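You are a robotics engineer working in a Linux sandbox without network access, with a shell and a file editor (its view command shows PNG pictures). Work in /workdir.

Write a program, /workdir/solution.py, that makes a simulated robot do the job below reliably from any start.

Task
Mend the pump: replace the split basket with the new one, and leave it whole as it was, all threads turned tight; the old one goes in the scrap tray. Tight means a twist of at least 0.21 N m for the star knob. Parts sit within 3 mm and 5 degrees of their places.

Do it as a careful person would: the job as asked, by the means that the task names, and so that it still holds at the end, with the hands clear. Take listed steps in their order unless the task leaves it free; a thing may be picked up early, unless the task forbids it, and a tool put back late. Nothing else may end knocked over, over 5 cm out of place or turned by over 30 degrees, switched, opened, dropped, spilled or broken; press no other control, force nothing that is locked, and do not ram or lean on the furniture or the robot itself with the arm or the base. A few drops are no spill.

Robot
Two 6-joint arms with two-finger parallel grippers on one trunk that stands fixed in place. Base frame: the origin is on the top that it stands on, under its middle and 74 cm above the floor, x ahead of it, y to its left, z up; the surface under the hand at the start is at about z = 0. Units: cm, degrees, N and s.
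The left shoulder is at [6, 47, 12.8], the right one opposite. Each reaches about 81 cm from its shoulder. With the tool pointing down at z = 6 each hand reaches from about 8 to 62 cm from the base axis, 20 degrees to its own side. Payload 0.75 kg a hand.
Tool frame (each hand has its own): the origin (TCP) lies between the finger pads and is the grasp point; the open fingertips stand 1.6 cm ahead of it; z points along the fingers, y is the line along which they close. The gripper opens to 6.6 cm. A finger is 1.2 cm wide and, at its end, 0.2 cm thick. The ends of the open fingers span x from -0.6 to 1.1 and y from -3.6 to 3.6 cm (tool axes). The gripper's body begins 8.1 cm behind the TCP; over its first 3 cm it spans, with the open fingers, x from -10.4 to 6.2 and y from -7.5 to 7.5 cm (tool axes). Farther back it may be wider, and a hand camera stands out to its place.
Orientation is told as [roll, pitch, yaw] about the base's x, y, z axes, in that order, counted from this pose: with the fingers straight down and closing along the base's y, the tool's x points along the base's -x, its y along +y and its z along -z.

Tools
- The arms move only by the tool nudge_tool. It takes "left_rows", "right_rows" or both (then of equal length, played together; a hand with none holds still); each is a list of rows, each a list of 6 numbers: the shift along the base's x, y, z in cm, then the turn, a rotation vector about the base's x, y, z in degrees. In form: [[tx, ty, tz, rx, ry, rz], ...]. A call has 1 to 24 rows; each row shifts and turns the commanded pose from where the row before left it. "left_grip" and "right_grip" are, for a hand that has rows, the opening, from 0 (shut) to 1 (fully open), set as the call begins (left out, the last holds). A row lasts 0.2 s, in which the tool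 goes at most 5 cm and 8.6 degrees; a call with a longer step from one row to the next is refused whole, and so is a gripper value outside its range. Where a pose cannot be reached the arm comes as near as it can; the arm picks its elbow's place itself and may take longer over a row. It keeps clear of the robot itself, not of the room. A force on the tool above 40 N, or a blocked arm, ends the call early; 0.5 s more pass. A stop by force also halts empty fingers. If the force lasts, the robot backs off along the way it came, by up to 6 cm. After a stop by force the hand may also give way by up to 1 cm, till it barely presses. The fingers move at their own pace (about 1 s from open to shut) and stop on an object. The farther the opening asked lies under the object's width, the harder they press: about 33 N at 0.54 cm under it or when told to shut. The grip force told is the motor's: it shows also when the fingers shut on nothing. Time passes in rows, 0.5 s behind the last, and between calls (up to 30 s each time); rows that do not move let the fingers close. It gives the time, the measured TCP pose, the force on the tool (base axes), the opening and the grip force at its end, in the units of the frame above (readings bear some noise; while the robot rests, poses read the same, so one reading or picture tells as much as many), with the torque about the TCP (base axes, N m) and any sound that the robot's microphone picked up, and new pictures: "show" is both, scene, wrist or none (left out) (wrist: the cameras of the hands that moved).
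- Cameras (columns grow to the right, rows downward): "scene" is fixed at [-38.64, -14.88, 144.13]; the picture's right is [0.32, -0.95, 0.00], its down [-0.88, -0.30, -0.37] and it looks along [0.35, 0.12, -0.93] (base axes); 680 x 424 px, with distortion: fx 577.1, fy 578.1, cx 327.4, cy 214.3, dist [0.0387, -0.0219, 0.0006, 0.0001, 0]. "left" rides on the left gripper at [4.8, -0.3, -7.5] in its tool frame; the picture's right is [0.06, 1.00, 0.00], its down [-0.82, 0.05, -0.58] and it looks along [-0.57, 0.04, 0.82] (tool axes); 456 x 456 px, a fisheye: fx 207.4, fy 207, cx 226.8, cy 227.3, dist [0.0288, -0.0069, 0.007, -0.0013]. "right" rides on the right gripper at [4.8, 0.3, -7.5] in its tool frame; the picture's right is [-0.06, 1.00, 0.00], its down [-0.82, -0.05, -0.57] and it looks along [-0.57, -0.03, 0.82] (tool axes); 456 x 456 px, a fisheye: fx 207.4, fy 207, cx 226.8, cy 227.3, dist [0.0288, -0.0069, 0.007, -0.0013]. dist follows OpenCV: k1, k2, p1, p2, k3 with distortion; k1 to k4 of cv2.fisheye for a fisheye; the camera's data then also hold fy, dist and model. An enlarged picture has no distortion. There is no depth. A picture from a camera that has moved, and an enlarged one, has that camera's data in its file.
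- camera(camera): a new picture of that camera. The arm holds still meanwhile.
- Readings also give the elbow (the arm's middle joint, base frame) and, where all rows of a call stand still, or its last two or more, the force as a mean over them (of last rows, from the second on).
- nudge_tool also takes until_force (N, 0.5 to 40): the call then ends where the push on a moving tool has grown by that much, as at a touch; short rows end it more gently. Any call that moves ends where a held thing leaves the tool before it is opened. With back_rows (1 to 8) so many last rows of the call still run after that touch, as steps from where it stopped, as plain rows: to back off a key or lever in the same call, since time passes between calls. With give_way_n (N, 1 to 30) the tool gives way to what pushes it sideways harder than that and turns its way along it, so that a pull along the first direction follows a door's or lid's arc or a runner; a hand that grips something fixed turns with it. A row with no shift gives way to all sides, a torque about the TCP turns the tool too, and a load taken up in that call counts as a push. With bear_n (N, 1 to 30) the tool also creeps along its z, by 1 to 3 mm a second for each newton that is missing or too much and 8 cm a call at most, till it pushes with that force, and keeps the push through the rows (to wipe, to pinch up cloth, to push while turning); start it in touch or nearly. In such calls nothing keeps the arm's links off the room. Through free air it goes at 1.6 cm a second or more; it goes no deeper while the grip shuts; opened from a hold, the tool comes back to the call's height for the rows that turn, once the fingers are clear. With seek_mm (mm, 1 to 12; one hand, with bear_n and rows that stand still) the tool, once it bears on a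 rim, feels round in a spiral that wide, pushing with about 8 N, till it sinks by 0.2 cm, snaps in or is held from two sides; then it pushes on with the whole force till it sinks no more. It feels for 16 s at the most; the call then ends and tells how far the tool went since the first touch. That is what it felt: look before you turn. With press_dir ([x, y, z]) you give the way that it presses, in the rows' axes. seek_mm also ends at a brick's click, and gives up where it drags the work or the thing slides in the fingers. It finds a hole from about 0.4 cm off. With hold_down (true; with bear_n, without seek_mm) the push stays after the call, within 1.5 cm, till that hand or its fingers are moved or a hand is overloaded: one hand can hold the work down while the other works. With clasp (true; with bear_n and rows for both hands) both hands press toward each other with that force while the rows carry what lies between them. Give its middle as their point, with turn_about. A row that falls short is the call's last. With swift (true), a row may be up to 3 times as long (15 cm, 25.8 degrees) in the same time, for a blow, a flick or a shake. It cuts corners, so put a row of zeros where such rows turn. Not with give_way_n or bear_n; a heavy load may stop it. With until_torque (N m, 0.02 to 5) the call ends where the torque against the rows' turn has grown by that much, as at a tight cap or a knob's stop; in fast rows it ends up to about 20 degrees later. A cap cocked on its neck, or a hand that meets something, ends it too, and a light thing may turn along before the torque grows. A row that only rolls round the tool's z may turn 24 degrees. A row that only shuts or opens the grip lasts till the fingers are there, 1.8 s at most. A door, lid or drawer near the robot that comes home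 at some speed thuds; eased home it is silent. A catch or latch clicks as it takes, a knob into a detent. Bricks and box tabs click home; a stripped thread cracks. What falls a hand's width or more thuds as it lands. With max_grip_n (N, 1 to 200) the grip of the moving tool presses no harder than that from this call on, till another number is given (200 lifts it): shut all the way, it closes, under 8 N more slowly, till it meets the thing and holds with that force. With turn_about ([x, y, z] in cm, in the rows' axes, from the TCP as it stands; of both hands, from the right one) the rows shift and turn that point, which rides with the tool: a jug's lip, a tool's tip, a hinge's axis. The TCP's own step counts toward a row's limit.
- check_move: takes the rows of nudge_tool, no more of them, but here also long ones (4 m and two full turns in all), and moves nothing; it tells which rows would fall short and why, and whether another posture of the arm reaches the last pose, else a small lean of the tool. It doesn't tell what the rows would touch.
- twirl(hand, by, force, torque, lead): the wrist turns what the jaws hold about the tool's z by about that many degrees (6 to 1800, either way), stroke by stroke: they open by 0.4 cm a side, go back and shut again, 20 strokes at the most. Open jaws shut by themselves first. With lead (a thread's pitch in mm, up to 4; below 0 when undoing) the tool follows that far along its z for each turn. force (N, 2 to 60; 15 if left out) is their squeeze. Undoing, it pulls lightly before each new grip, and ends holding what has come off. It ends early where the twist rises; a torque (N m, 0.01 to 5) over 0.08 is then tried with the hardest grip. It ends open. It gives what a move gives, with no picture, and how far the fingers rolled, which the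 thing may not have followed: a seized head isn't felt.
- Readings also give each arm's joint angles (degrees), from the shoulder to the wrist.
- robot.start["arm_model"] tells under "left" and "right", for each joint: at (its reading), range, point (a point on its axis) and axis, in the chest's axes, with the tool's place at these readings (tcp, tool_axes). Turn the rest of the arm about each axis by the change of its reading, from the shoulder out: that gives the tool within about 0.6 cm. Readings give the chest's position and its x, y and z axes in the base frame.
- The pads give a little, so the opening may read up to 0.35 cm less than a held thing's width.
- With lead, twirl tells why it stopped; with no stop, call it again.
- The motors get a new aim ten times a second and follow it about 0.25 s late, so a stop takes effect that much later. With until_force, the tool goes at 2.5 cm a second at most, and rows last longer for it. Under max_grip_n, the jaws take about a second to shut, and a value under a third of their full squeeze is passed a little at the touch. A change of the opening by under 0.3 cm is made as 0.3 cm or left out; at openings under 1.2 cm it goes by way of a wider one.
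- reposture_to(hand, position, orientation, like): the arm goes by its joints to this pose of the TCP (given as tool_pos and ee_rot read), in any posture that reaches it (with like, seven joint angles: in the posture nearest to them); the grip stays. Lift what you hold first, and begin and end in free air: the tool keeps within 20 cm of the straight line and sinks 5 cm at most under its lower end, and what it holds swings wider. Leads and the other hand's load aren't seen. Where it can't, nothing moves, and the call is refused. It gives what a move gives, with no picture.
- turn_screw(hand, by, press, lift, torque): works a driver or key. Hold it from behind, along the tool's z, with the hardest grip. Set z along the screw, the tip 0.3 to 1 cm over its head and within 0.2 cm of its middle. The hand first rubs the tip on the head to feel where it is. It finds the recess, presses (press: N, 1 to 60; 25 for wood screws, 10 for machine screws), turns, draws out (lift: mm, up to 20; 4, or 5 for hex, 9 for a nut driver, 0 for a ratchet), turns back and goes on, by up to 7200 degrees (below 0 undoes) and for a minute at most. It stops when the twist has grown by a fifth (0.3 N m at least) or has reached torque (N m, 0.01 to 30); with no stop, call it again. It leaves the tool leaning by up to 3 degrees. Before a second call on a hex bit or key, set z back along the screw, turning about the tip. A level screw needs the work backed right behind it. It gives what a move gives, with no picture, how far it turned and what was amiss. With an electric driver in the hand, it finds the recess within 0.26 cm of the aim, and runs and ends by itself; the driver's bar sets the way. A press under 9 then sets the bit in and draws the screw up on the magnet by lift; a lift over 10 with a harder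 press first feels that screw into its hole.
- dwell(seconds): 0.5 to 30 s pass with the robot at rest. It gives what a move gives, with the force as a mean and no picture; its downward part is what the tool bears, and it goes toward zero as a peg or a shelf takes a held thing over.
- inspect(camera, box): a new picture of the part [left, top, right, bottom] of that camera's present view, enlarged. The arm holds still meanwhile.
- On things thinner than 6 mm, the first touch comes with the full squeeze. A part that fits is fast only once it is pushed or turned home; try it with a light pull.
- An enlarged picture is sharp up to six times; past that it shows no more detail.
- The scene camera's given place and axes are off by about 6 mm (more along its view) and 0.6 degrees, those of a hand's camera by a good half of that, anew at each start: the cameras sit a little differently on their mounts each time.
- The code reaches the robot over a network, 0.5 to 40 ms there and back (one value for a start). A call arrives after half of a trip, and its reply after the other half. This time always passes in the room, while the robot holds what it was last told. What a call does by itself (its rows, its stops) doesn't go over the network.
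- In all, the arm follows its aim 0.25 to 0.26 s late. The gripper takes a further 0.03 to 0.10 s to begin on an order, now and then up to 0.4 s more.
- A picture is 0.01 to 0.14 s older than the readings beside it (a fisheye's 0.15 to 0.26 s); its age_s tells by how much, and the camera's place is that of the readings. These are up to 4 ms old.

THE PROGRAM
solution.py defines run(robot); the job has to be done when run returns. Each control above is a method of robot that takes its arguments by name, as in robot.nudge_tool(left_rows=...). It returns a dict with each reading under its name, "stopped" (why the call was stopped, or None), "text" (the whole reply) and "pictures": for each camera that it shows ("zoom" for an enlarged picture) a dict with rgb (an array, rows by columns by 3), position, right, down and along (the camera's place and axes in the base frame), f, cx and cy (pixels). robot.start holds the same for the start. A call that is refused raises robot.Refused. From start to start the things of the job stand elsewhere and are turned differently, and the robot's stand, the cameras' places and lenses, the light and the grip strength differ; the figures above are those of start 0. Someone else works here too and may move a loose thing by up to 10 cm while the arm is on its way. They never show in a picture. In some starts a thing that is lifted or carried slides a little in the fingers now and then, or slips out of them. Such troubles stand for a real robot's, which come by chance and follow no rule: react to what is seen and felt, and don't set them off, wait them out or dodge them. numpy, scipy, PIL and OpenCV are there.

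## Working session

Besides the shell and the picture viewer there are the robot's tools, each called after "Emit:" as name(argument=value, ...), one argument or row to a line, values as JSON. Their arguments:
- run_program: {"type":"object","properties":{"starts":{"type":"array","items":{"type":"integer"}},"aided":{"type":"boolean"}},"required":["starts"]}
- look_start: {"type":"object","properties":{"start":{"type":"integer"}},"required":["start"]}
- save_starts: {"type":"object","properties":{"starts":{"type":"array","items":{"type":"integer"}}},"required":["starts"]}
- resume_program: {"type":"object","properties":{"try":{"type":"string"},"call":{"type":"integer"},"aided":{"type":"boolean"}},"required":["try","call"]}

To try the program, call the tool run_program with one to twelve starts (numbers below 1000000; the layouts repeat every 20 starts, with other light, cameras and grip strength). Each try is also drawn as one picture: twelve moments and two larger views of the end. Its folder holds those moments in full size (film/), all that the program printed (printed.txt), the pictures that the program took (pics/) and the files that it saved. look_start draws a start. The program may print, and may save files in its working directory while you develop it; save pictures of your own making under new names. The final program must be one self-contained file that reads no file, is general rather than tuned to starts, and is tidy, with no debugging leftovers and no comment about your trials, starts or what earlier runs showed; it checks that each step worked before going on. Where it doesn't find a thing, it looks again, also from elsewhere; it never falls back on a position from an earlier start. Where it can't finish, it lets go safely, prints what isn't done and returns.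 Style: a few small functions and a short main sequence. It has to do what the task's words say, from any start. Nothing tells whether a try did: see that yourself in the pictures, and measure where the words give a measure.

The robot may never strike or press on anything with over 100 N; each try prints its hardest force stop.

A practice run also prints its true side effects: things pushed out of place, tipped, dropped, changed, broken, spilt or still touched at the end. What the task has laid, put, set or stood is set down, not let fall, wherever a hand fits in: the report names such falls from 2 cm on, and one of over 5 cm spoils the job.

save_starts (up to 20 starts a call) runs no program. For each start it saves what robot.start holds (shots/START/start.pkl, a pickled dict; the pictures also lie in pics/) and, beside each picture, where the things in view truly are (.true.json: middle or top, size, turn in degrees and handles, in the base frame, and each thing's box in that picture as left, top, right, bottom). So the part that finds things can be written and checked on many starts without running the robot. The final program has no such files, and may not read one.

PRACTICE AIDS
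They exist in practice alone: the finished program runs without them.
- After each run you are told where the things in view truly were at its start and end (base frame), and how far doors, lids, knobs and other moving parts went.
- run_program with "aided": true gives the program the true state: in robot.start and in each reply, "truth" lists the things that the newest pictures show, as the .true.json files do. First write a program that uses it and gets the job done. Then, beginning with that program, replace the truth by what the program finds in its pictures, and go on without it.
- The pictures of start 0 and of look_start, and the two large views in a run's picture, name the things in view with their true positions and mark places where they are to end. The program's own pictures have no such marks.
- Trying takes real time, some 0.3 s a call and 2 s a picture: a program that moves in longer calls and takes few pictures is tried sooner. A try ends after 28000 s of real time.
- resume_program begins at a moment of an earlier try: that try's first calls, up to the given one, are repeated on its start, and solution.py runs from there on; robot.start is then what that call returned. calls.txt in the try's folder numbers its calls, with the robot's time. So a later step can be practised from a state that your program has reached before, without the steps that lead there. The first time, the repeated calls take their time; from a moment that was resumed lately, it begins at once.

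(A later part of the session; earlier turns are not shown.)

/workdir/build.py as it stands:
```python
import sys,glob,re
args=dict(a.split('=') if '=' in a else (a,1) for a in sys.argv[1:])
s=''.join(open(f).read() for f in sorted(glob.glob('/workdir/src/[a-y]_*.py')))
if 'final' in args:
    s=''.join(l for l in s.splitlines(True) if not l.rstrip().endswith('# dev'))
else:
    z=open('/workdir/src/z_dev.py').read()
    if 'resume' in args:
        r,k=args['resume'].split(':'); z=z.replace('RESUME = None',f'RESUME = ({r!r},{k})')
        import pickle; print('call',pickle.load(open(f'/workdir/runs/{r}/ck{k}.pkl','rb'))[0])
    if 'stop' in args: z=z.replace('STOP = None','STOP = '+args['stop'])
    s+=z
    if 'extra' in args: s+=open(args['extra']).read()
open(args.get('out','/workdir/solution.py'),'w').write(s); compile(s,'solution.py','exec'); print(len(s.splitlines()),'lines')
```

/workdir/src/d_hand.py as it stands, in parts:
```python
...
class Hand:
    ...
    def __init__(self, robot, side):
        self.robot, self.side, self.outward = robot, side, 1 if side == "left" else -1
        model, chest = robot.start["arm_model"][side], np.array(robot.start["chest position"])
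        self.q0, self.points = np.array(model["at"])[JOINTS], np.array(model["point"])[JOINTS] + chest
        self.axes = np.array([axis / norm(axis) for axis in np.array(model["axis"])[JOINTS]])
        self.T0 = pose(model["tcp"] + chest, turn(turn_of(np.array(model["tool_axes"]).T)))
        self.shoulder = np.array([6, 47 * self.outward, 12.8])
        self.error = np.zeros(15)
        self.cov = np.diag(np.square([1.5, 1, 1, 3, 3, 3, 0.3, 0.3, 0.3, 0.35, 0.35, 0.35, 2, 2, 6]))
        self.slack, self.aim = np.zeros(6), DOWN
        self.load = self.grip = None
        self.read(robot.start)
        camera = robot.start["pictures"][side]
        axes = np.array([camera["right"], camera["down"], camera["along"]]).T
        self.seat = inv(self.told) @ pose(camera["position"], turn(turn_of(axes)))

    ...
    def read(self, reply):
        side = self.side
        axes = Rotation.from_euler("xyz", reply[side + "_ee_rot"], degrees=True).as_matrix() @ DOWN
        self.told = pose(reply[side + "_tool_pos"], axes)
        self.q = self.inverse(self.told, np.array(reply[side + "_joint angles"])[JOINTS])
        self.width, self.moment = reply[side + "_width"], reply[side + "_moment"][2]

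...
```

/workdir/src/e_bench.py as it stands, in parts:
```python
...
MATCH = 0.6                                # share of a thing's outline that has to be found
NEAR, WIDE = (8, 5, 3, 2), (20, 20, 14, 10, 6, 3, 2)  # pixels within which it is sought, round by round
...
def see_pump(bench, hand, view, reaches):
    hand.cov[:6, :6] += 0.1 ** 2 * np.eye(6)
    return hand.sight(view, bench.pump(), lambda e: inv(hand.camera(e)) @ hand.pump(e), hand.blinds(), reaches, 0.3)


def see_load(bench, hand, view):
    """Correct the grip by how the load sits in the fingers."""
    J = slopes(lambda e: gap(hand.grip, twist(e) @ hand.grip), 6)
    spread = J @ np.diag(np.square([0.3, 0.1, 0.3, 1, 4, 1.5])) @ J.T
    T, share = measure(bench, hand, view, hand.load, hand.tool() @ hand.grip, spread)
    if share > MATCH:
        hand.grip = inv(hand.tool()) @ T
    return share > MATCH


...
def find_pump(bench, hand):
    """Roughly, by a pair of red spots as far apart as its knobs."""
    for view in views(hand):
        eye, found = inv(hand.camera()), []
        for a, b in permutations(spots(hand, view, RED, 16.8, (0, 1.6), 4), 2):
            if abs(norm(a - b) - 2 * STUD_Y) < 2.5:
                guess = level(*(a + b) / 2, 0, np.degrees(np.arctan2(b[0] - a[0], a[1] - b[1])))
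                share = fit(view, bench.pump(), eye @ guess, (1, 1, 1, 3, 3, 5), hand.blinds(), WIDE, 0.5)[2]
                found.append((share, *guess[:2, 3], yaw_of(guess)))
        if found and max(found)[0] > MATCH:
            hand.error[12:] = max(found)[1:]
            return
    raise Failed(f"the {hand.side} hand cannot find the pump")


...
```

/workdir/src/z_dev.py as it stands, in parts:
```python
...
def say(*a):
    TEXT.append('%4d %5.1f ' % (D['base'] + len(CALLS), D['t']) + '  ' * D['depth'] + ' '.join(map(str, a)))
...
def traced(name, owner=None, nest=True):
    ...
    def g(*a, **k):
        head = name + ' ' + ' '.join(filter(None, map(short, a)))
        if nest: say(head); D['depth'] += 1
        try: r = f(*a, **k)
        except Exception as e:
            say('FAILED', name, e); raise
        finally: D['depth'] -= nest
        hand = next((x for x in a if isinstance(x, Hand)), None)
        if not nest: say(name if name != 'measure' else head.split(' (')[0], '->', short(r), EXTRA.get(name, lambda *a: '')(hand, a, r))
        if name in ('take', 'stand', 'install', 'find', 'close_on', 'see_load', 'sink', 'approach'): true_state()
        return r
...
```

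Emit:
run_program(
  starts=[0,5,9,16],
  aided=true,
)

```text
start 0: the program ran to its end; ended at 69 s after 51 calls; force stops 0; side effects: none; picture: runs/020_start0/film.png
truly, at the start (base frame, cm): new basket middle [4.8, 16.5, 4.0], turned -175.0 degrees; strainer lid middle [16.0, -1.0, 14.4], turned -90.0 degrees; star knob middle [16.0, 5.8, 15.1], turned -90.0 degrees; star knob middle [16.0, -7.8, 15.1], turned -90.0 degrees; poolpump scrap top [10.4, -25.5, 0.4], turned -95.0 degrees; pool pump middle [26.4, -1.0, 7.3], turned -90.0 degrees; pool pump leaflet middle [39.7, 31.5, 13.3], turned -88.0 degrees; scrap tray middle [10.4, -25.5, 1.4], turned -95.0 degrees
truly, at the end (base frame, cm): new basket middle [4.8, 16.5, 4.0], turned -175.0 degrees; strainer lid middle [16.0, -1.0, 14.4], turned -90.0 degrees; star knob middle [16.0, 5.8, 15.1], turned -90.0 degrees; star knob middle [16.0, -7.8, 15.1], turned -90.0 degrees; poolpump scrap top [10.4, -25.5, 0.4], turned -95.0 degrees; pool pump leaflet middle [39.7, 31.5, 13.3], turned -88.0 degrees; scrap tray middle [10.4, -25.5, 1.4], turned -95.0 degrees; garden sliding door middle [41.7, 76.3, 39.4], slid to 125.0 (shut 0.0, open 125.0)
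truly, parts that move: garden sliding door slides from 0 (shut) to 1250 (open) mm: 1250 at the start, 1250 to 1250 on the way, 1250 at the end
The pump is mended.
t 69 cpu 7 calls 51 pics 12

start 5: the program ran to its end; ended at 63 s after 44 calls; force stops 0; side effects: none; picture: runs/020_start5/film.png
truly, at the start (base frame, cm): new basket middle [9.5, 12.2, 4.0], turned -49.0 degrees; strainer lid middle [26.0, -6.0, 14.4], turned -90.0 degrees; star knob middle [26.0, 0.8, 15.1], turned -90.0 degrees; star knob middle [26.0, -12.8, 15.1], turned -90.0 degrees; poolpump scrap top [30.5, -37.9, 0.4], turned -74.0 degrees; scrap tray middle [30.5, -37.9, 1.4], turned -74.0 degrees; garden sliding door middle [51.7, 71.3, 39.4], slid to 125.0 (shut 0.0, open 125.0); pool pump middle [36.4, -6.0, 7.3], turned -90.0 degrees; pool pump leaflet middle [56.9, 27.7, 13.3], turned -92.0 degrees
truly, at the end (base frame, cm): new basket middle [9.5, 12.2, 4.0], turned -49.0 degrees; strainer lid middle [26.0, -6.0, 14.4], turned -90.0 degrees; star knob middle [26.0, 0.8, 15.1], turned -90.0 degrees; star knob middle [26.0, -12.8, 15.1], turned -90.0 degrees; poolpump scrap top [30.5, -37.9, 0.4], turned -74.0 degrees; scrap tray middle [30.5, -37.9, 1.4], turned -74.0 degrees; pool pump leaflet middle [56.9, 27.7, 13.3], turned -92.0 degrees; garden sliding door middle [51.7, 71.3, 39.4], slid to 125.0 (shut 0.0, open 125.0); pool pump middle [36.4, -6.0, 7.3], turned -90.0 degrees
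truly, parts that move: garden sliding door slides from 0 (shut) to 1250 (open) mm: 1250 at the start, 1250 to 1250 on the way, 1250 at the end
The pump is mended.
t 63 cpu 7 calls 44 pics 10

start 9: the program ran to its end; ended at 69 s after 48 calls; force stops 0; side effects: none; picture: runs/020_start9/film.png
truly, at the start (base frame, cm): new basket middle [27.0, 36.4, 4.0], turned -112.0 degrees; strainer lid middle [26.0, 9.0, 14.4], turned -90.0 degrees; star knob middle [26.0, 15.8, 15.1], turned -90.0 degrees; star knob middle [26.0, 2.2, 15.1], turned -90.0 degrees; poolpump scrap top [15.9, -12.1, 0.4], turned -104.0 degrees; pool pump middle [36.4, 9.0, 7.3], turned -90.0 degrees; pool pump leaflet middle [54.9, 41.7, 13.3], turned -88.0 degrees
truly, at the end (base frame, cm): new basket middle [27.0, 36.4, 4.0], turned -112.0 degrees; strainer lid middle [26.0, 9.0, 14.4], turned -90.0 degrees; star knob middle [26.0, 15.8, 15.1], turned -90.0 degrees; star knob middle [26.0, 2.2, 15.1], turned -90.0 degrees; poolpump scrap top [15.9, -12.1, 0.4], turned -104.0 degrees; pool pump leaflet middle [54.9, 41.7, 13.3], turned -88.0 degrees; scrap tray middle [15.9, -12.1, 1.4], turned -104.0 degrees; pool pump middle [36.4, 9.0, 7.3], turned -90.0 degrees
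The pump is mended.
t 68 cpu 8 calls 48 pics 11

start 16: the program ran to its end; ended at 62 s after 44 calls; force stops 0; side effects: none; picture: runs/020_start16/film.png
truly, at the start (base frame, cm): new basket middle [19.7, 23.8, 4.0], turned -6.0 degrees; strainer lid middle [21.0, -1.0, 14.4], turned -90.0 degrees; star knob middle [21.0, 5.8, 15.1], turned -90.0 degrees; star knob middle [21.0, -7.8, 15.1], turned -90.0 degrees; poolpump scrap top [15.9, -29.0, 0.4], turned -115.0 degrees; pool pump middle [31.4, -1.0, 7.3], turned -90.0 degrees; scrap tray middle [15.9, -29.0, 1.4], turned -115.0 degrees; pool pump leaflet middle [39.0, 36.4, 13.3], turned -94.0 degrees
truly, at the end (base frame, cm): new basket middle [19.7, 23.8, 4.0], turned -6.0 degrees; strainer lid middle [21.0, -1.0, 14.4], turned -90.0 degrees; star knob middle [21.0, 5.8, 15.1], turned -90.0 degrees; star knob middle [21.0, -7.8, 15.1], turned -90.0 degrees; poolpump scrap top [15.9, -29.0, 0.4], turned -115.0 degrees; pool pump leaflet middle [39.0, 36.4, 13.3], turned -94.0 degrees; scrap tray middle [15.9, -29.0, 1.4], turned -115.0 degrees
The pump is mended.
t 62 cpu 7 calls 44 pics 10
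```

```bash
cd /workdir; for s in 0 5 9 16; do echo "--- $s"; grep -v TRUE runs/020_start$s/log.txt | cut -c1-170; done
```

```text
--- 0
   0   0.0 === STEP 0 find the things
   2   2.9 calibrate left
   2   2.9   find_pump left
  15  17.7   see_pump -> True q0.94 pic3 tool (0.08 7.82 22.85 y2 t1.0)
  19  22.9   see_pump -> True q0.96 pic4 tool (0.03 6.77 22.82 y50 t0.5)
  23  29.6   see_pump -> True q0.93 pic5 tool (-0.06 6.78 22.77 y-70 t0.6)
  26  35.0 calibrate right
  26  35.0   find_pump right
  32  42.7   see_pump -> True q0.96 pic7 tool (2.33 -5.87 22.94 y-0 t2.6)
  36  47.8   see_pump -> True q0.95 pic8 tool (-0.15 -6.99 22.66 y-50 t0.3)
  40  54.6   see_pump -> True q0.92 pic9 tool (0.09 -6.90 22.94 y70 t0.8)
  40  54.6 find scrap tray
  44  60.0   measure right scrap tray -> (10.28 -24.61 0.30 y-102 t0.1) 0.95 pic10 d [  0.21  -0.12   0.3   -0.09   0.02 -12.27]
  44  60.0   measure right scrap tray -> (10.17 -24.49 0.02 y-62 t0.0) 0.06 pic10 d [-0.04 -0.24  0.02  0.01 -0.   -1.92]
  44  60.0   measure right scrap tray -> (10.20 -24.65 0.03 y-23 t0.0) 0.14 pic10 d [-0.05 -0.32  0.03  0.01 -0.03  7.17]
  44  60.0   measure right scrap tray -> (10.29 -24.52 0.06 y-2 t0.1) 0.14 pic10 d [-0.11 -0.12  0.06 -0.04  0.04 -2.25]
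  44  60.0   measure right scrap tray -> (10.48 -24.13 0.02 y28 t0.0) 0.06 pic10 d [ 0.21  0.2   0.02 -0.02  0.01 -2.13]
  44  60.0   measure right scrap tray -> (10.28 -24.61 0.30 y78 t0.1) 0.95 pic10 d [-0.24  0.    0.3   0.08  0.04 17.71]
  44  60.0   measure right scrap tray -> (13.00 20.41 0.01 y-93 t0.0) 0.07 pic10 d [-0.01  0.2   0.01 -0.01  0.   -3.49]
  44  60.0   measure right scrap tray -> (12.80 20.40 -0.00 y-60 t0.0) 0.00 pic10 d [ 0.  0. -0.  0. -0. -0.]
  44  60.0   measure right scrap tray -> (12.80 20.40 -0.00 y-30 t0.0) 0.00 pic10 d [ 0. -0. -0.  0. -0. -0.]
  44  60.0   measure right scrap tray -> (12.57 20.39 -0.01 y3 t0.0) 0.05 pic10 d [-0.23 -0.01 -0.01 -0.01 -0.    3.47]
  44  60.0   measure right scrap tray -> (12.78 20.39 -0.00 y30 t0.0) 0.00 pic10 d [-0.02  0.   -0.    0.    0.   -0.46]
  44  60.0   measure right scrap tray -> (12.80 20.40 -0.00 y60 t0.0) 0.00 pic10 d [-0. -0. -0.  0. -0. -0.]
  44  60.0   measure right scrap tray -> (23.64 34.65 0.05 y-87 t0.1) 0.01 pic10 d [-0.25  0.04  0.05  0.02 -0.11  2.72]
  44  60.0   measure right scrap tray -> (23.60 34.40 -0.00 y-60 t0.0) 0.00 pic10 d [-0.  0. -0. -0.  0.  0.]
  44  60.0   measure right scrap tray -> (23.90 34.77 0.09 y-20 t0.2) 0.03 pic10 d [ 0.07  0.47  0.09 -0.17 -0.1  10.  ]
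  44  60.0   measure right scrap tray -> (23.59 34.35 -0.01 y-1 t0.0) 0.04 pic10 d [-0.01 -0.05 -0.01  0.02  0.01 -0.97]
  44  60.0   measure right scrap tray -> (23.56 34.49 0.02 y29 t0.0) 0.01 pic10 d [ 0.01  0.1   0.02 -0.03  0.01 -0.71]
  44  60.0   measure right scrap tray -> (23.60 34.40 -0.00 y60 t0.0) 0.00 pic10 d [-0. -0. -0.  0. -0.  0.]
  44  60.0 find new basket
  49  66.7   measure left new basket -> (4.63 16.89 0.34 y-4 t0.3) 0.98 pic11 d [ 0.23  0.09  0.34 -0.26  0.07 -4.09]
  49  66.7   measure left new basket -> (32.49 46.62 0.09 y0 t0.2) 0.52 pic11 d [-0.31  1.02  0.09 -0.16  0.01  0.44]
  49  66.7   measure left new basket -> (15.35 -11.08 0.17 y1 t0.3) 0.26 pic11 d [ 0.15 -1.08  0.17  0.25  0.03  0.88]
  49  66.7 errors [-0.03  0.    0.08 -0.21  0.5   0.33 -0.3  -0.18 -0.26  0.07 -0.06 -0.11 15.65 -1.01 -1.49] [-2.2   0.4  -0.07  0.62  2.65 -0.38  0.15 -0.3  -0.51  0.  
--- 5
   0   0.0 === STEP 0 find the things
   2   2.3 calibrate left
   2   2.3   find_pump left
   8  11.0   see_pump -> True q0.96 pic1 tool (-2.63 8.46 22.65 y-1 t2.6)
  12  16.3   see_pump -> True q0.96 pic2 tool (-0.59 7.52 22.28 y50 t0.6)
  16  23.0   see_pump -> True q0.95 pic3 tool (-0.16 6.97 21.93 y-70 t0.7)
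  19  29.0 calibrate right
  19  29.0   find_pump right
  25  36.4   see_pump -> True q0.94 pic5 tool (-0.83 -5.86 22.71 y-0 t2.8)
  29  41.5   see_pump -> True q0.93 pic6 tool (-0.19 -6.98 22.98 y-50 t0.3)
  33  48.2   see_pump -> True q0.91 pic7 tool (-0.17 -6.91 22.88 y71 t0.4)
  33  48.2 find scrap tray
  37  53.6   measure right scrap tray -> (30.67 -38.44 -0.18 y-73 t1.1) 0.96 pic8 d [ 0.84  0.27 -0.18  0.34  1.03 16.52]
  37  53.6   measure right scrap tray -> (30.67 -38.43 -0.17 y-73 t1.2) 0.97 pic8 d [  0.85  -0.18  -0.17   0.41   1.11 -13.42]
  37  53.6   measure right scrap tray -> (30.43 -37.46 -0.01 y-31 t0.0) 0.06 pic8 d [-0.04  0.13 -0.01 -0.02  0.03 -0.95]
  37  53.6   measure right scrap tray -> (31.32 -37.23 0.01 y16 t0.1) 0.54 pic8 d [ 0.92  0.37  0.01 -0.08 -0.01 16.41]
  37  53.6   measure right scrap tray -> (31.31 -37.22 0.03 y17 t0.0) 0.54 pic8 d [  0.98  -0.13   0.03  -0.02  -0.02 -13.47]
  37  53.6   measure right scrap tray -> (29.95 -37.50 -0.04 y52 t0.1) 0.07 pic8 d [-0.14  0.44 -0.04  0.01 -0.06 -7.71]
  37  53.6   measure right scrap tray -> (34.40 4.36 -0.01 y-89 t0.0) 0.06 pic8 d [ 0.04 -0.   -0.01  0.01 -0.01  0.97]
  37  53.6   measure right scrap tray -> (34.40 4.40 0.00 y-60 t0.0) 0.00 pic8 d [-0.  0.  0.  0. -0.  0.]
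  37  53.6   measure right scrap tray -> (34.40 4.40 0.00 y-30 t0.0) 0.00 pic8 d [ 0.  0.  0.  0. -0. -0.]
  37  53.6   measure right scrap tray -> (34.41 4.49 0.02 y-3 t0.0) 0.03 pic8 d [ 0.01  0.09  0.02  0.02  0.03 -2.85]
  37  53.6   measure right scrap tray -> (34.40 4.40 0.00 y30 t0.0) 0.00 pic8 d [ 0.  0.  0. -0. -0. -0.]
  37  53.6   measure right scrap tray -> (34.40 4.40 0.00 y60 t0.0) 0.00 pic8 d [ 0.  0.  0. -0. -0.  0.]
  37  53.6   measure right scrap tray -> (21.74 18.00 0.01 y-89 t0.0) 0.00 pic8 d [-0.    0.14  0.01  0.   -0.    0.84]
  37  53.6   measure right scrap tray -> (21.60 18.00 -0.00 y-60 t0.0) 0.00 pic8 d [-0.  0. -0.  0. -0. -0.]
  37  53.6   measure right scrap tray -> (21.60 18.00 0.00 y-30 t0.0) 0.00 pic8 d [ 0.    0.    0.    0.    0.   -0.07]
  37  53.6   measure right scrap tray -> (21.56 18.00 -0.00 y-0 t0.0) 0.00 pic8 d [-0.04 -0.   -0.    0.    0.   -0.17]
  37  53.6   measure right scrap tray -> (21.60 18.00 0.00 y30 t0.0) 0.00 pic8 d [ 0. -0.  0. -0. -0. -0.]
  37  53.6   measure right scrap tray -> (21.78 17.90 -0.01 y58 t0.0) 0.03 pic8 d [ 0.01 -0.21 -0.01  0.01  0.   -1.83]
  37  53.6 find new basket
  42  60.6   measure left new basket -> (7.70 13.41 0.32 y-4 t0.4) 0.98 pic9 d [ 0.1   0.21  0.32 -0.35  0.13 -3.98]
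  42  60.6   measure left new basket -> (66.00 7.65 -0.02 y-0 t0.4) 0.31 pic9 d [ 0.4   2.05 -0.02 -0.42  0.05 -0.18]
  42  60.6   measure left new basket -> (22.57 -20.24 0.21 y-0 t0.4) 0.27 pic9 d [-1.03 -1.04  0.21  0.29 -0.27 -0.34]
  42  60.6 errors [ 1.56 -0.49  0.7   1.96 -2.65  0.34  0.2   0.05  0.8  -0.08  0.09  0.   23.86 -6.78 -8.41] [ 0.66  0.2   0.15 -2.35  0.62 -0.14 -0.12  0.11  0.28 -0.33
--- 9
   0   0.0 === STEP 0 find the things
   2   2.1 calibrate left
   2   2.1   find_pump left
   8   8.9   see_pump -> True q0.97 pic1 tool (1.31 8.13 22.92 y-6 t3.0)
  12  14.8   see_pump -> True q0.97 pic2 tool (-0.04 6.64 22.94 y50 t0.1)
  16  21.7   see_pump -> True q0.93 pic3 tool (0.18 6.75 22.26 y-70 t0.5)
  19  26.6 calibrate right
  19  26.6   find_pump right
  25  34.8   see_pump -> False q0.37 pic5 tool (-2.09 -12.67 23.04 y-0 t0.5)
  29  39.9   see_pump -> True q0.96 pic6 tool (-0.27 -10.36 22.98 y-52 t1.6)
  33  47.1   see_pump -> True q0.92 pic7 tool (-0.67 -9.75 21.71 y70 t1.7)
  37  53.5   see_pump -> True q0.97 pic8 tool (-0.89 -9.45 22.69 y-25 t0.5)
  37  53.5 find scrap tray
  41  58.9   measure right scrap tray -> (15.84 -12.16 0.21 y-106 t0.5) 0.91 pic9 d [  0.16  -0.16   0.21  -0.3   -0.44 -15.85]
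  41  58.9   measure right scrap tray -> (16.02 -11.96 -0.02 y-60 t0.0) 0.05 pic9 d [-0.02  0.04 -0.02 -0.02 -0.02  0.38]
  41  58.9   measure right scrap tray -> (15.85 -11.80 -0.08 y-25 t0.1) 0.17 pic9 d [-0.23  0.1  -0.08 -0.09 -0.08  4.7 ]
  41  58.9   measure right scrap tray -> (16.02 -11.90 -0.03 y-7 t0.1) 0.16 pic9 d [ 0.02  0.1  -0.03 -0.13  0.05 -6.63]
  41  58.9   measure right scrap tray -> (16.03 -11.87 0.00 y32 t0.0) 0.06 pic9 d [ 0.09  0.1   0.   -0.01 -0.02  2.39]
  41  58.9   measure right scrap tray -> (15.84 -12.16 0.20 y74 t0.5) 0.91 pic9 d [-0.22  0.06  0.2   0.27  0.45 14.14]
  41  58.9   measure right scrap tray -> (41.20 47.20 0.00 y-90 t0.0) 0.00 pic9 d [ 0.  0.  0.  0. -0.  0.]
  41  58.9   measure right scrap tray -> (41.20 47.20 0.00 y-60 t0.0) 0.00 pic9 d [-0.  0.  0.  0. -0. -0.]
  41  58.9   measure right scrap tray -> (41.20 47.20 0.00 y-30 t0.0) 0.00 pic9 d [ 0.  0.  0.  0. -0.  0.]
  41  58.9   measure right scrap tray -> (41.20 47.20 0.00 y0 t0.0) 0.00 pic9 d [ 0.  0.  0. -0. -0.  0.]
  41  58.9   measure right scrap tray -> (41.20 47.20 0.00 y30 t0.0) 0.00 pic9 d [ 0. -0.  0. -0.  0. -0.]
  41  58.9   measure right scrap tray -> (41.20 47.20 0.00 y60 t0.0) 0.00 pic9 d [-0. -0.  0. -0. -0.  0.]
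  41  58.9   measure right scrap tray -> (30.80 29.20 -0.00 y-90 t0.0) 0.00 pic9 d [ 0.   -0.   -0.   -0.   -0.   -0.02]
  41  58.9   measure right scrap tray -> (30.79 29.20 -0.00 y-60 t0.0) 0.00 pic9 d [-0.   -0.01 -0.   -0.   -0.    0.18]
  41  58.9   measure right scrap tray -> (30.81 29.22 0.01 y-30 t0.0) 0.11 pic9 d [ 0.    0.02  0.01  0.01  0.   -0.12]
  41  58.9   measure right scrap tray -> (30.76 29.02 -0.05 y-2 t0.1) 0.10 pic9 d [-0.04 -0.18 -0.05 -0.07  0.04 -1.58]
  41  58.9   measure right scrap tray -> (30.80 29.20 -0.00 y30 t0.0) 0.00 pic9 d [-0. -0. -0. -0. -0.  0.]
  41  58.9   measure right scrap tray -> (30.70 29.09 -0.04 y61 t0.1) 0.06 pic9 d [-0.14  0.03 -0.04 -0.    0.06  0.97]
  41  58.9 find new basket
  46  65.8   measure left new basket -> (25.45 36.57 0.43 y-0 t0.6) 0.99 pic10 d [-0.15 -0.23  0.43  0.57 -0.3  -0.16]
  46  65.8   measure left new basket -> (29.82 1.84 0.10 y0 t0.2) 0.24 pic10 d [-0.18 -0.96  0.1   0.09 -0.2   0.47]
  46  65.8   measure left new basket -> (52.28 5.30 0.09 y-0 t0.1) 0.51 pic10 d [ 0.68  0.1   0.09  0.08  0.11 -0.2 ]
  46  65.8 errors [-1.05 -0.37  0.1   2.3   2.07 -1.38  0.11  0.01  0.37  0.03  0.02 -0.16 25.91  8.99  3.72] [-0.14  0.29  0.08 -0.28  2.22  0.07  0.55  0.19  0.41  0.07
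--- 16
   0   0.0 === STEP 0 find the things
   2   3.1 calibrate left
   2   3.1   find_pump left
   8  11.1   see_pump -> True q0.88 pic1 tool (-0.30 8.22 22.83 y1 t2.1)
  12  16.3   see_pump -> True q0.93 pic2 tool (-0.06 6.70 22.90 y50 t0.4)
  16  23.1   see_pump -> True q0.88 pic3 tool (-0.14 6.74 22.79 y-71 t0.6)
  19  28.2 calibrate right
  19  28.2   find_pump right
  25  35.7   see_pump -> True q0.90 pic5 tool (-0.36 -7.82 22.99 y-1 t2.0)
  29  40.8   see_pump -> True q0.79 pic6 tool (-0.14 -6.83 22.72 y-50 t0.2)
  33  47.5   see_pump -> True q0.83 pic7 tool (0.14 -6.57 23.26 y70 t0.8)
  33  47.5 find scrap tray
  37  52.9   measure right scrap tray -> (15.98 -28.87 0.30 y-112 t0.4) 0.92 pic8 d [  0.07  -0.02   0.3    0.12  -0.39 -22.31]
  37  52.9   measure right scrap tray -> (16.03 -28.80 -0.01 y-55 t0.0) 0.05 pic8 d [ 0.01  0.03 -0.01 -0.    0.    5.09]
  37  52.9   measure right scrap tray -> (15.88 -28.71 0.04 y-33 t0.1) 0.13 pic8 d [-0.15  0.02  0.04 -0.04 -0.04 -3.12]
  37  52.9   measure right scrap tray -> (16.05 -28.82 -0.05 y-11 t0.0) 0.12 pic8 d [  0.05  -0.02  -0.05   0.01   0.   -11.32]
  37  52.9   measure right scrap tray -> (15.79 -28.76 -0.01 y37 t0.0) 0.04 pic8 d [-0.16  0.14 -0.01  0.01  0.    6.78]
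  37  52.9   measure right scrap tray -> (15.98 -28.87 0.30 y68 t0.4) 0.92 pic8 d [-0.07 -0.02  0.3  -0.13  0.4   7.64]
  37  52.9   measure right scrap tray -> (29.61 32.40 0.00 y-90 t0.0) 0.00 pic8 d [-0.    0.01  0.   -0.   -0.    0.13]
  37  52.9   measure right scrap tray -> (29.30 32.24 -0.04 y-58 t0.1) 0.03 pic8 d [-0.01 -0.34 -0.04  0.08 -0.02  2.44]
  37  52.9   measure right scrap tray -> (29.75 32.59 0.04 y-34 t0.1) 0.03 pic8 d [ 0.03  0.24  0.04 -0.08  0.05 -3.76]
  37  52.9   measure right scrap tray -> (29.60 32.40 0.00 y-0 t0.0) 0.00 pic8 d [ 0.  0.  0.  0.  0. -0.]
  37  52.9   measure right scrap tray -> (29.78 32.50 0.03 y29 t0.1) 0.04 pic8 d [ 0.21 -0.01  0.03  0.01  0.05 -0.72]
  37  52.9   measure right scrap tray -> (29.62 32.43 0.01 y59 t0.0) 0.00 pic8 d [ 0.04 -0.01  0.01  0.01  0.01 -0.66]
  37  52.9   measure right scrap tray -> (13.11 19.19 -0.00 y-89 t0.0) 0.11 pic8 d [ 0.01 -0.09 -0.    0.   -0.    1.2 ]
  37  52.9   measure right scrap tray -> (13.23 19.22 0.00 y-60 t0.0) 0.07 pic8 d [ 0.    0.04  0.    0.    0.   -0.3 ]
  37  52.9   measure right scrap tray -> (13.20 19.20 0.00 y-30 t0.0) 0.00 pic8 d [ 0. -0.  0. -0.  0. -0.]
  37  52.9   measure right scrap tray -> (13.20 19.20 0.00 y0 t0.0) 0.00 pic8 d [-0.  0.  0. -0. -0.  0.]
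  37  52.9   measure right scrap tray -> (13.19 19.20 -0.00 y30 t0.0) 0.00 pic8 d [-0.01  0.   -0.   -0.    0.    0.03]
  37  52.9   measure right scrap tray -> (13.20 19.20 0.00 y60 t0.0) 0.00 pic8 d [-0.  0.  0.  0.  0. -0.]
  37  52.9 find new basket
  42  59.7   measure left new basket -> (20.43 23.68 0.49 y0 t0.2) 0.99 pic9 d [ 0.03  0.08  0.49  0.05 -0.2   0.1 ]
  42  59.7   measure left new basket -> (44.15 8.20 0.07 y-1 t0.1) 0.41 pic9 d [ 0.55  0.2   0.07 -0.01  0.08 -0.72]
  42  59.7   measure left new basket -> (33.96 51.81 0.19 y-0 t0.2) 0.46 pic9 d [-0.04  1.41  0.19 -0.21  0.11 -0.47]
  42  59.7 errors [-0.49  0.05  0.02  0.85 -1.98 -0.22  0.09 -0.41 -0.11  0.1   0.08  0.03 21.85 -1.06 -0.1 ] [-0.33 -0.11 -0.02  2.53  0.24  0.42 -0.16  0.12  0.09 -0.26
```

```bash
cd /workdir; python3 - <<'E'
p='/workdir/src/d_hand.py'; s=open(p).read()
s=s.replace("[1.5, 1, 1, 3, 3, 3, 0.3, 0.3, 0.3, 0.35, 0.35, 0.35, 2, 2, 6]","[0.1, 1, 1, 3, 3, 3, 0.3, 0.3, 0.4, 0.35, 0.35, 0.35, 10, 10, 30]")
open(p,'w').write(s)
p='/workdir/src/e_bench.py'; s=open(p).read()
s=s.replace('''            hand.error[12:] = max(found)[1:]
            return
''','''            hand.error[12:] = max(found)[1:]
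            if see_pump(bench, hand, view, WIDE):
                return
''')
s=s.replace('''            if share > MATCH:
                part.place, part.fitted''','''            if share > MATCH + 0.1:
                part.place, part.fitted''')
open(p,'w').write(s)
p='/workdir/src/z_dev.py'; s=open(p).read()
s=s.replace("        if not nest: say(","        if not nest and not (name == 'measure' and r[1] < 0.5 and len(a) == 6 and a[5][5] == 15 if name == 'measure' and np.ndim(a[5]) == 1 else False): say(")
open(p,'w').write(s)
E
python3 build.py
```

```text
1063 lines
```

Emit:
run_program(
  starts=[1,5,9],
  aided=true,
)

```text
start 1: the program ran to its end; ended at 850 s after 659 calls; force stops 0; side effects: none; picture: runs/021_start1/film.png
truly, at the start (base frame, cm): new basket middle [15.8, 19.9, 4.0], turned -2.0 degrees; strainer lid middle [16.0, -1.0, 14.4], turned -90.0 degrees; star knob middle [16.0, 5.8, 15.1], turned -90.0 degrees; star knob middle [16.0, -7.8, 15.1], turned -90.0 degrees; poolpump scrap top [21.5, -28.4, 0.4], turned -115.0 degrees; pool pump middle [26.4, -1.0, 7.3], turned -90.0 degrees; scrap tray middle [21.5, -28.4, 1.4], turned -115.0 degrees; pool pump leaflet middle [45.2, 32.8, 13.3], turned -91.0 degrees
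truly, at the end (base frame, cm): strainer lid middle [15.9, -1.0, 14.4], turned -90.0 degrees; star knob middle [16.0, 5.8, 15.1], turned 71.0 degrees; star knob middle [16.0, -7.8, 15.1], turned 15.0 degrees; split basket middle [21.4, -28.2, 4.4], turned -121.0 degrees; poolpump scrap top [21.5, -28.3, 0.4], turned -115.0 degrees; pool pump leaflet middle [45.2, 32.8, 13.3], turned -91.0 degrees; scrap tray middle [21.5, -28.3, 1.4], turned -115.0 degrees; garden sliding door middle [41.7, 76.3, 39.4], slid to 125.0 (shut 0.0, open 125.0)
truly, parts that move: garden sliding door slides from 0 (shut) to 1250 (open) mm: 1250 at the start, 1250 to 1250 on the way, 1250 at the end
Trouble: the new basket does not go into its seat.
Trouble: the left star knob does not go into its seat.
Trouble: the left star knob does not go into its seat.
Trouble: the left star knob does not go into its seat.
Trouble: the left star knob did not catch its thread.
The pump is mended.
t 850 cpu 24 calls 659 pics 65

start 5: the program ran to its end; ended at 47 s after 31 calls; force stops 0; side effects: none; picture: runs/021_start5/film.png
truly, at the start (base frame, cm): new basket middle [9.5, 12.2, 4.0], turned -49.0 degrees; strainer lid middle [26.0, -6.0, 14.4], turned -90.0 degrees; star knob middle [26.0, 0.8, 15.1], turned -90.0 degrees; star knob middle [26.0, -12.8, 15.1], turned -90.0 degrees; poolpump scrap top [30.5, -37.9, 0.4], turned -74.0 degrees; scrap tray middle [30.5, -37.9, 1.4], turned -74.0 degrees; garden sliding door middle [51.7, 71.3, 39.4], slid to 125.0 (shut 0.0, open 125.0); pool pump middle [36.4, -6.0, 7.3], turned -90.0 degrees; pool pump leaflet middle [56.9, 27.7, 13.3], turned -92.0 degrees
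truly, at the end (base frame, cm): new basket middle [9.5, 12.2, 4.0], turned -49.0 degrees; strainer lid middle [26.0, -6.0, 14.4], turned -90.0 degrees; star knob middle [26.0, 0.8, 15.1], turned -90.0 degrees; star knob middle [26.0, -12.8, 15.1], turned -90.0 degrees; poolpump scrap top [30.5, -37.9, 0.4], turned -74.0 degrees; scrap tray middle [30.5, -37.9, 1.4], turned -74.0 degrees; pool pump leaflet middle [56.9, 27.7, 13.3], turned -92.0 degrees; garden sliding door middle [51.7, 71.3, 39.4], slid to 125.0 (shut 0.0, open 125.0); pool pump middle [36.4, -6.0, 7.3], turned -90.0 degrees
truly, parts that move: garden sliding door slides from 0 (shut) to 1250 (open) mm: 1250 at the start, 1250 to 1250 on the way, 1250 at the end
Stopped: the left hand cannot be calibrated. Not done: find the things, take off the left star knob, take off the right star knob, take off the lid, scrap the split basket, fit the new basket, fit the lid, fit the left star knob, fit the right star knob.
t 47 cpu 5 calls 31 pics 7

start 9: the program ran to its end; ended at 613 s after 485 calls; force stops 0; side effects: none; picture: runs/021_start9/film.png
truly, at the start (base frame, cm): new basket middle [27.0, 36.4, 4.0], turned -112.0 degrees; strainer lid middle [26.0, 9.0, 14.4], turned -90.0 degrees; star knob middle [26.0, 15.8, 15.1], turned -90.0 degrees; star knob middle [26.0, 2.2, 15.1], turned -90.0 degrees; poolpump scrap top [15.9, -12.1, 0.4], turned -104.0 degrees; pool pump middle [36.4, 9.0, 7.3], turned -90.0 degrees; pool pump leaflet middle [54.9, 41.7, 13.3], turned -88.0 degrees
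truly, at the end (base frame, cm): strainer lid middle [25.9, 9.1, 14.4], turned -90.0 degrees; star knob middle [26.0, 15.8, 15.1], turned 59.0 degrees; star knob middle [21.4, 23.5, 1.8], turned -60.0 degrees; split basket middle [16.1, -12.0, 4.4], turned -91.0 degrees; poolpump scrap top [15.9, -12.1, 0.4], turned -104.0 degrees; pool pump leaflet middle [54.9, 41.7, 13.3], turned -88.0 degrees; scrap tray middle [15.9, -12.1, 1.4], turned -104.0 degrees; pool pump middle [36.4, 9.0, 7.3], turned -90.0 degrees
Trouble: the left star knob does not go into its seat.
Trouble: the left hand cannot get at the right star knob's place.
Trouble: the left hand cannot get at the right star knob's place.
Trouble: the left hand cannot get at the right star knob's place.
Trouble: the left hand cannot get at the right star knob's place.
Trouble: the left hand cannot get at the right star knob's place.
Stopped: the right star knob could not be moved. Not done: fit the right star knob.
t 613 cpu 18 calls 485 pics 49
```

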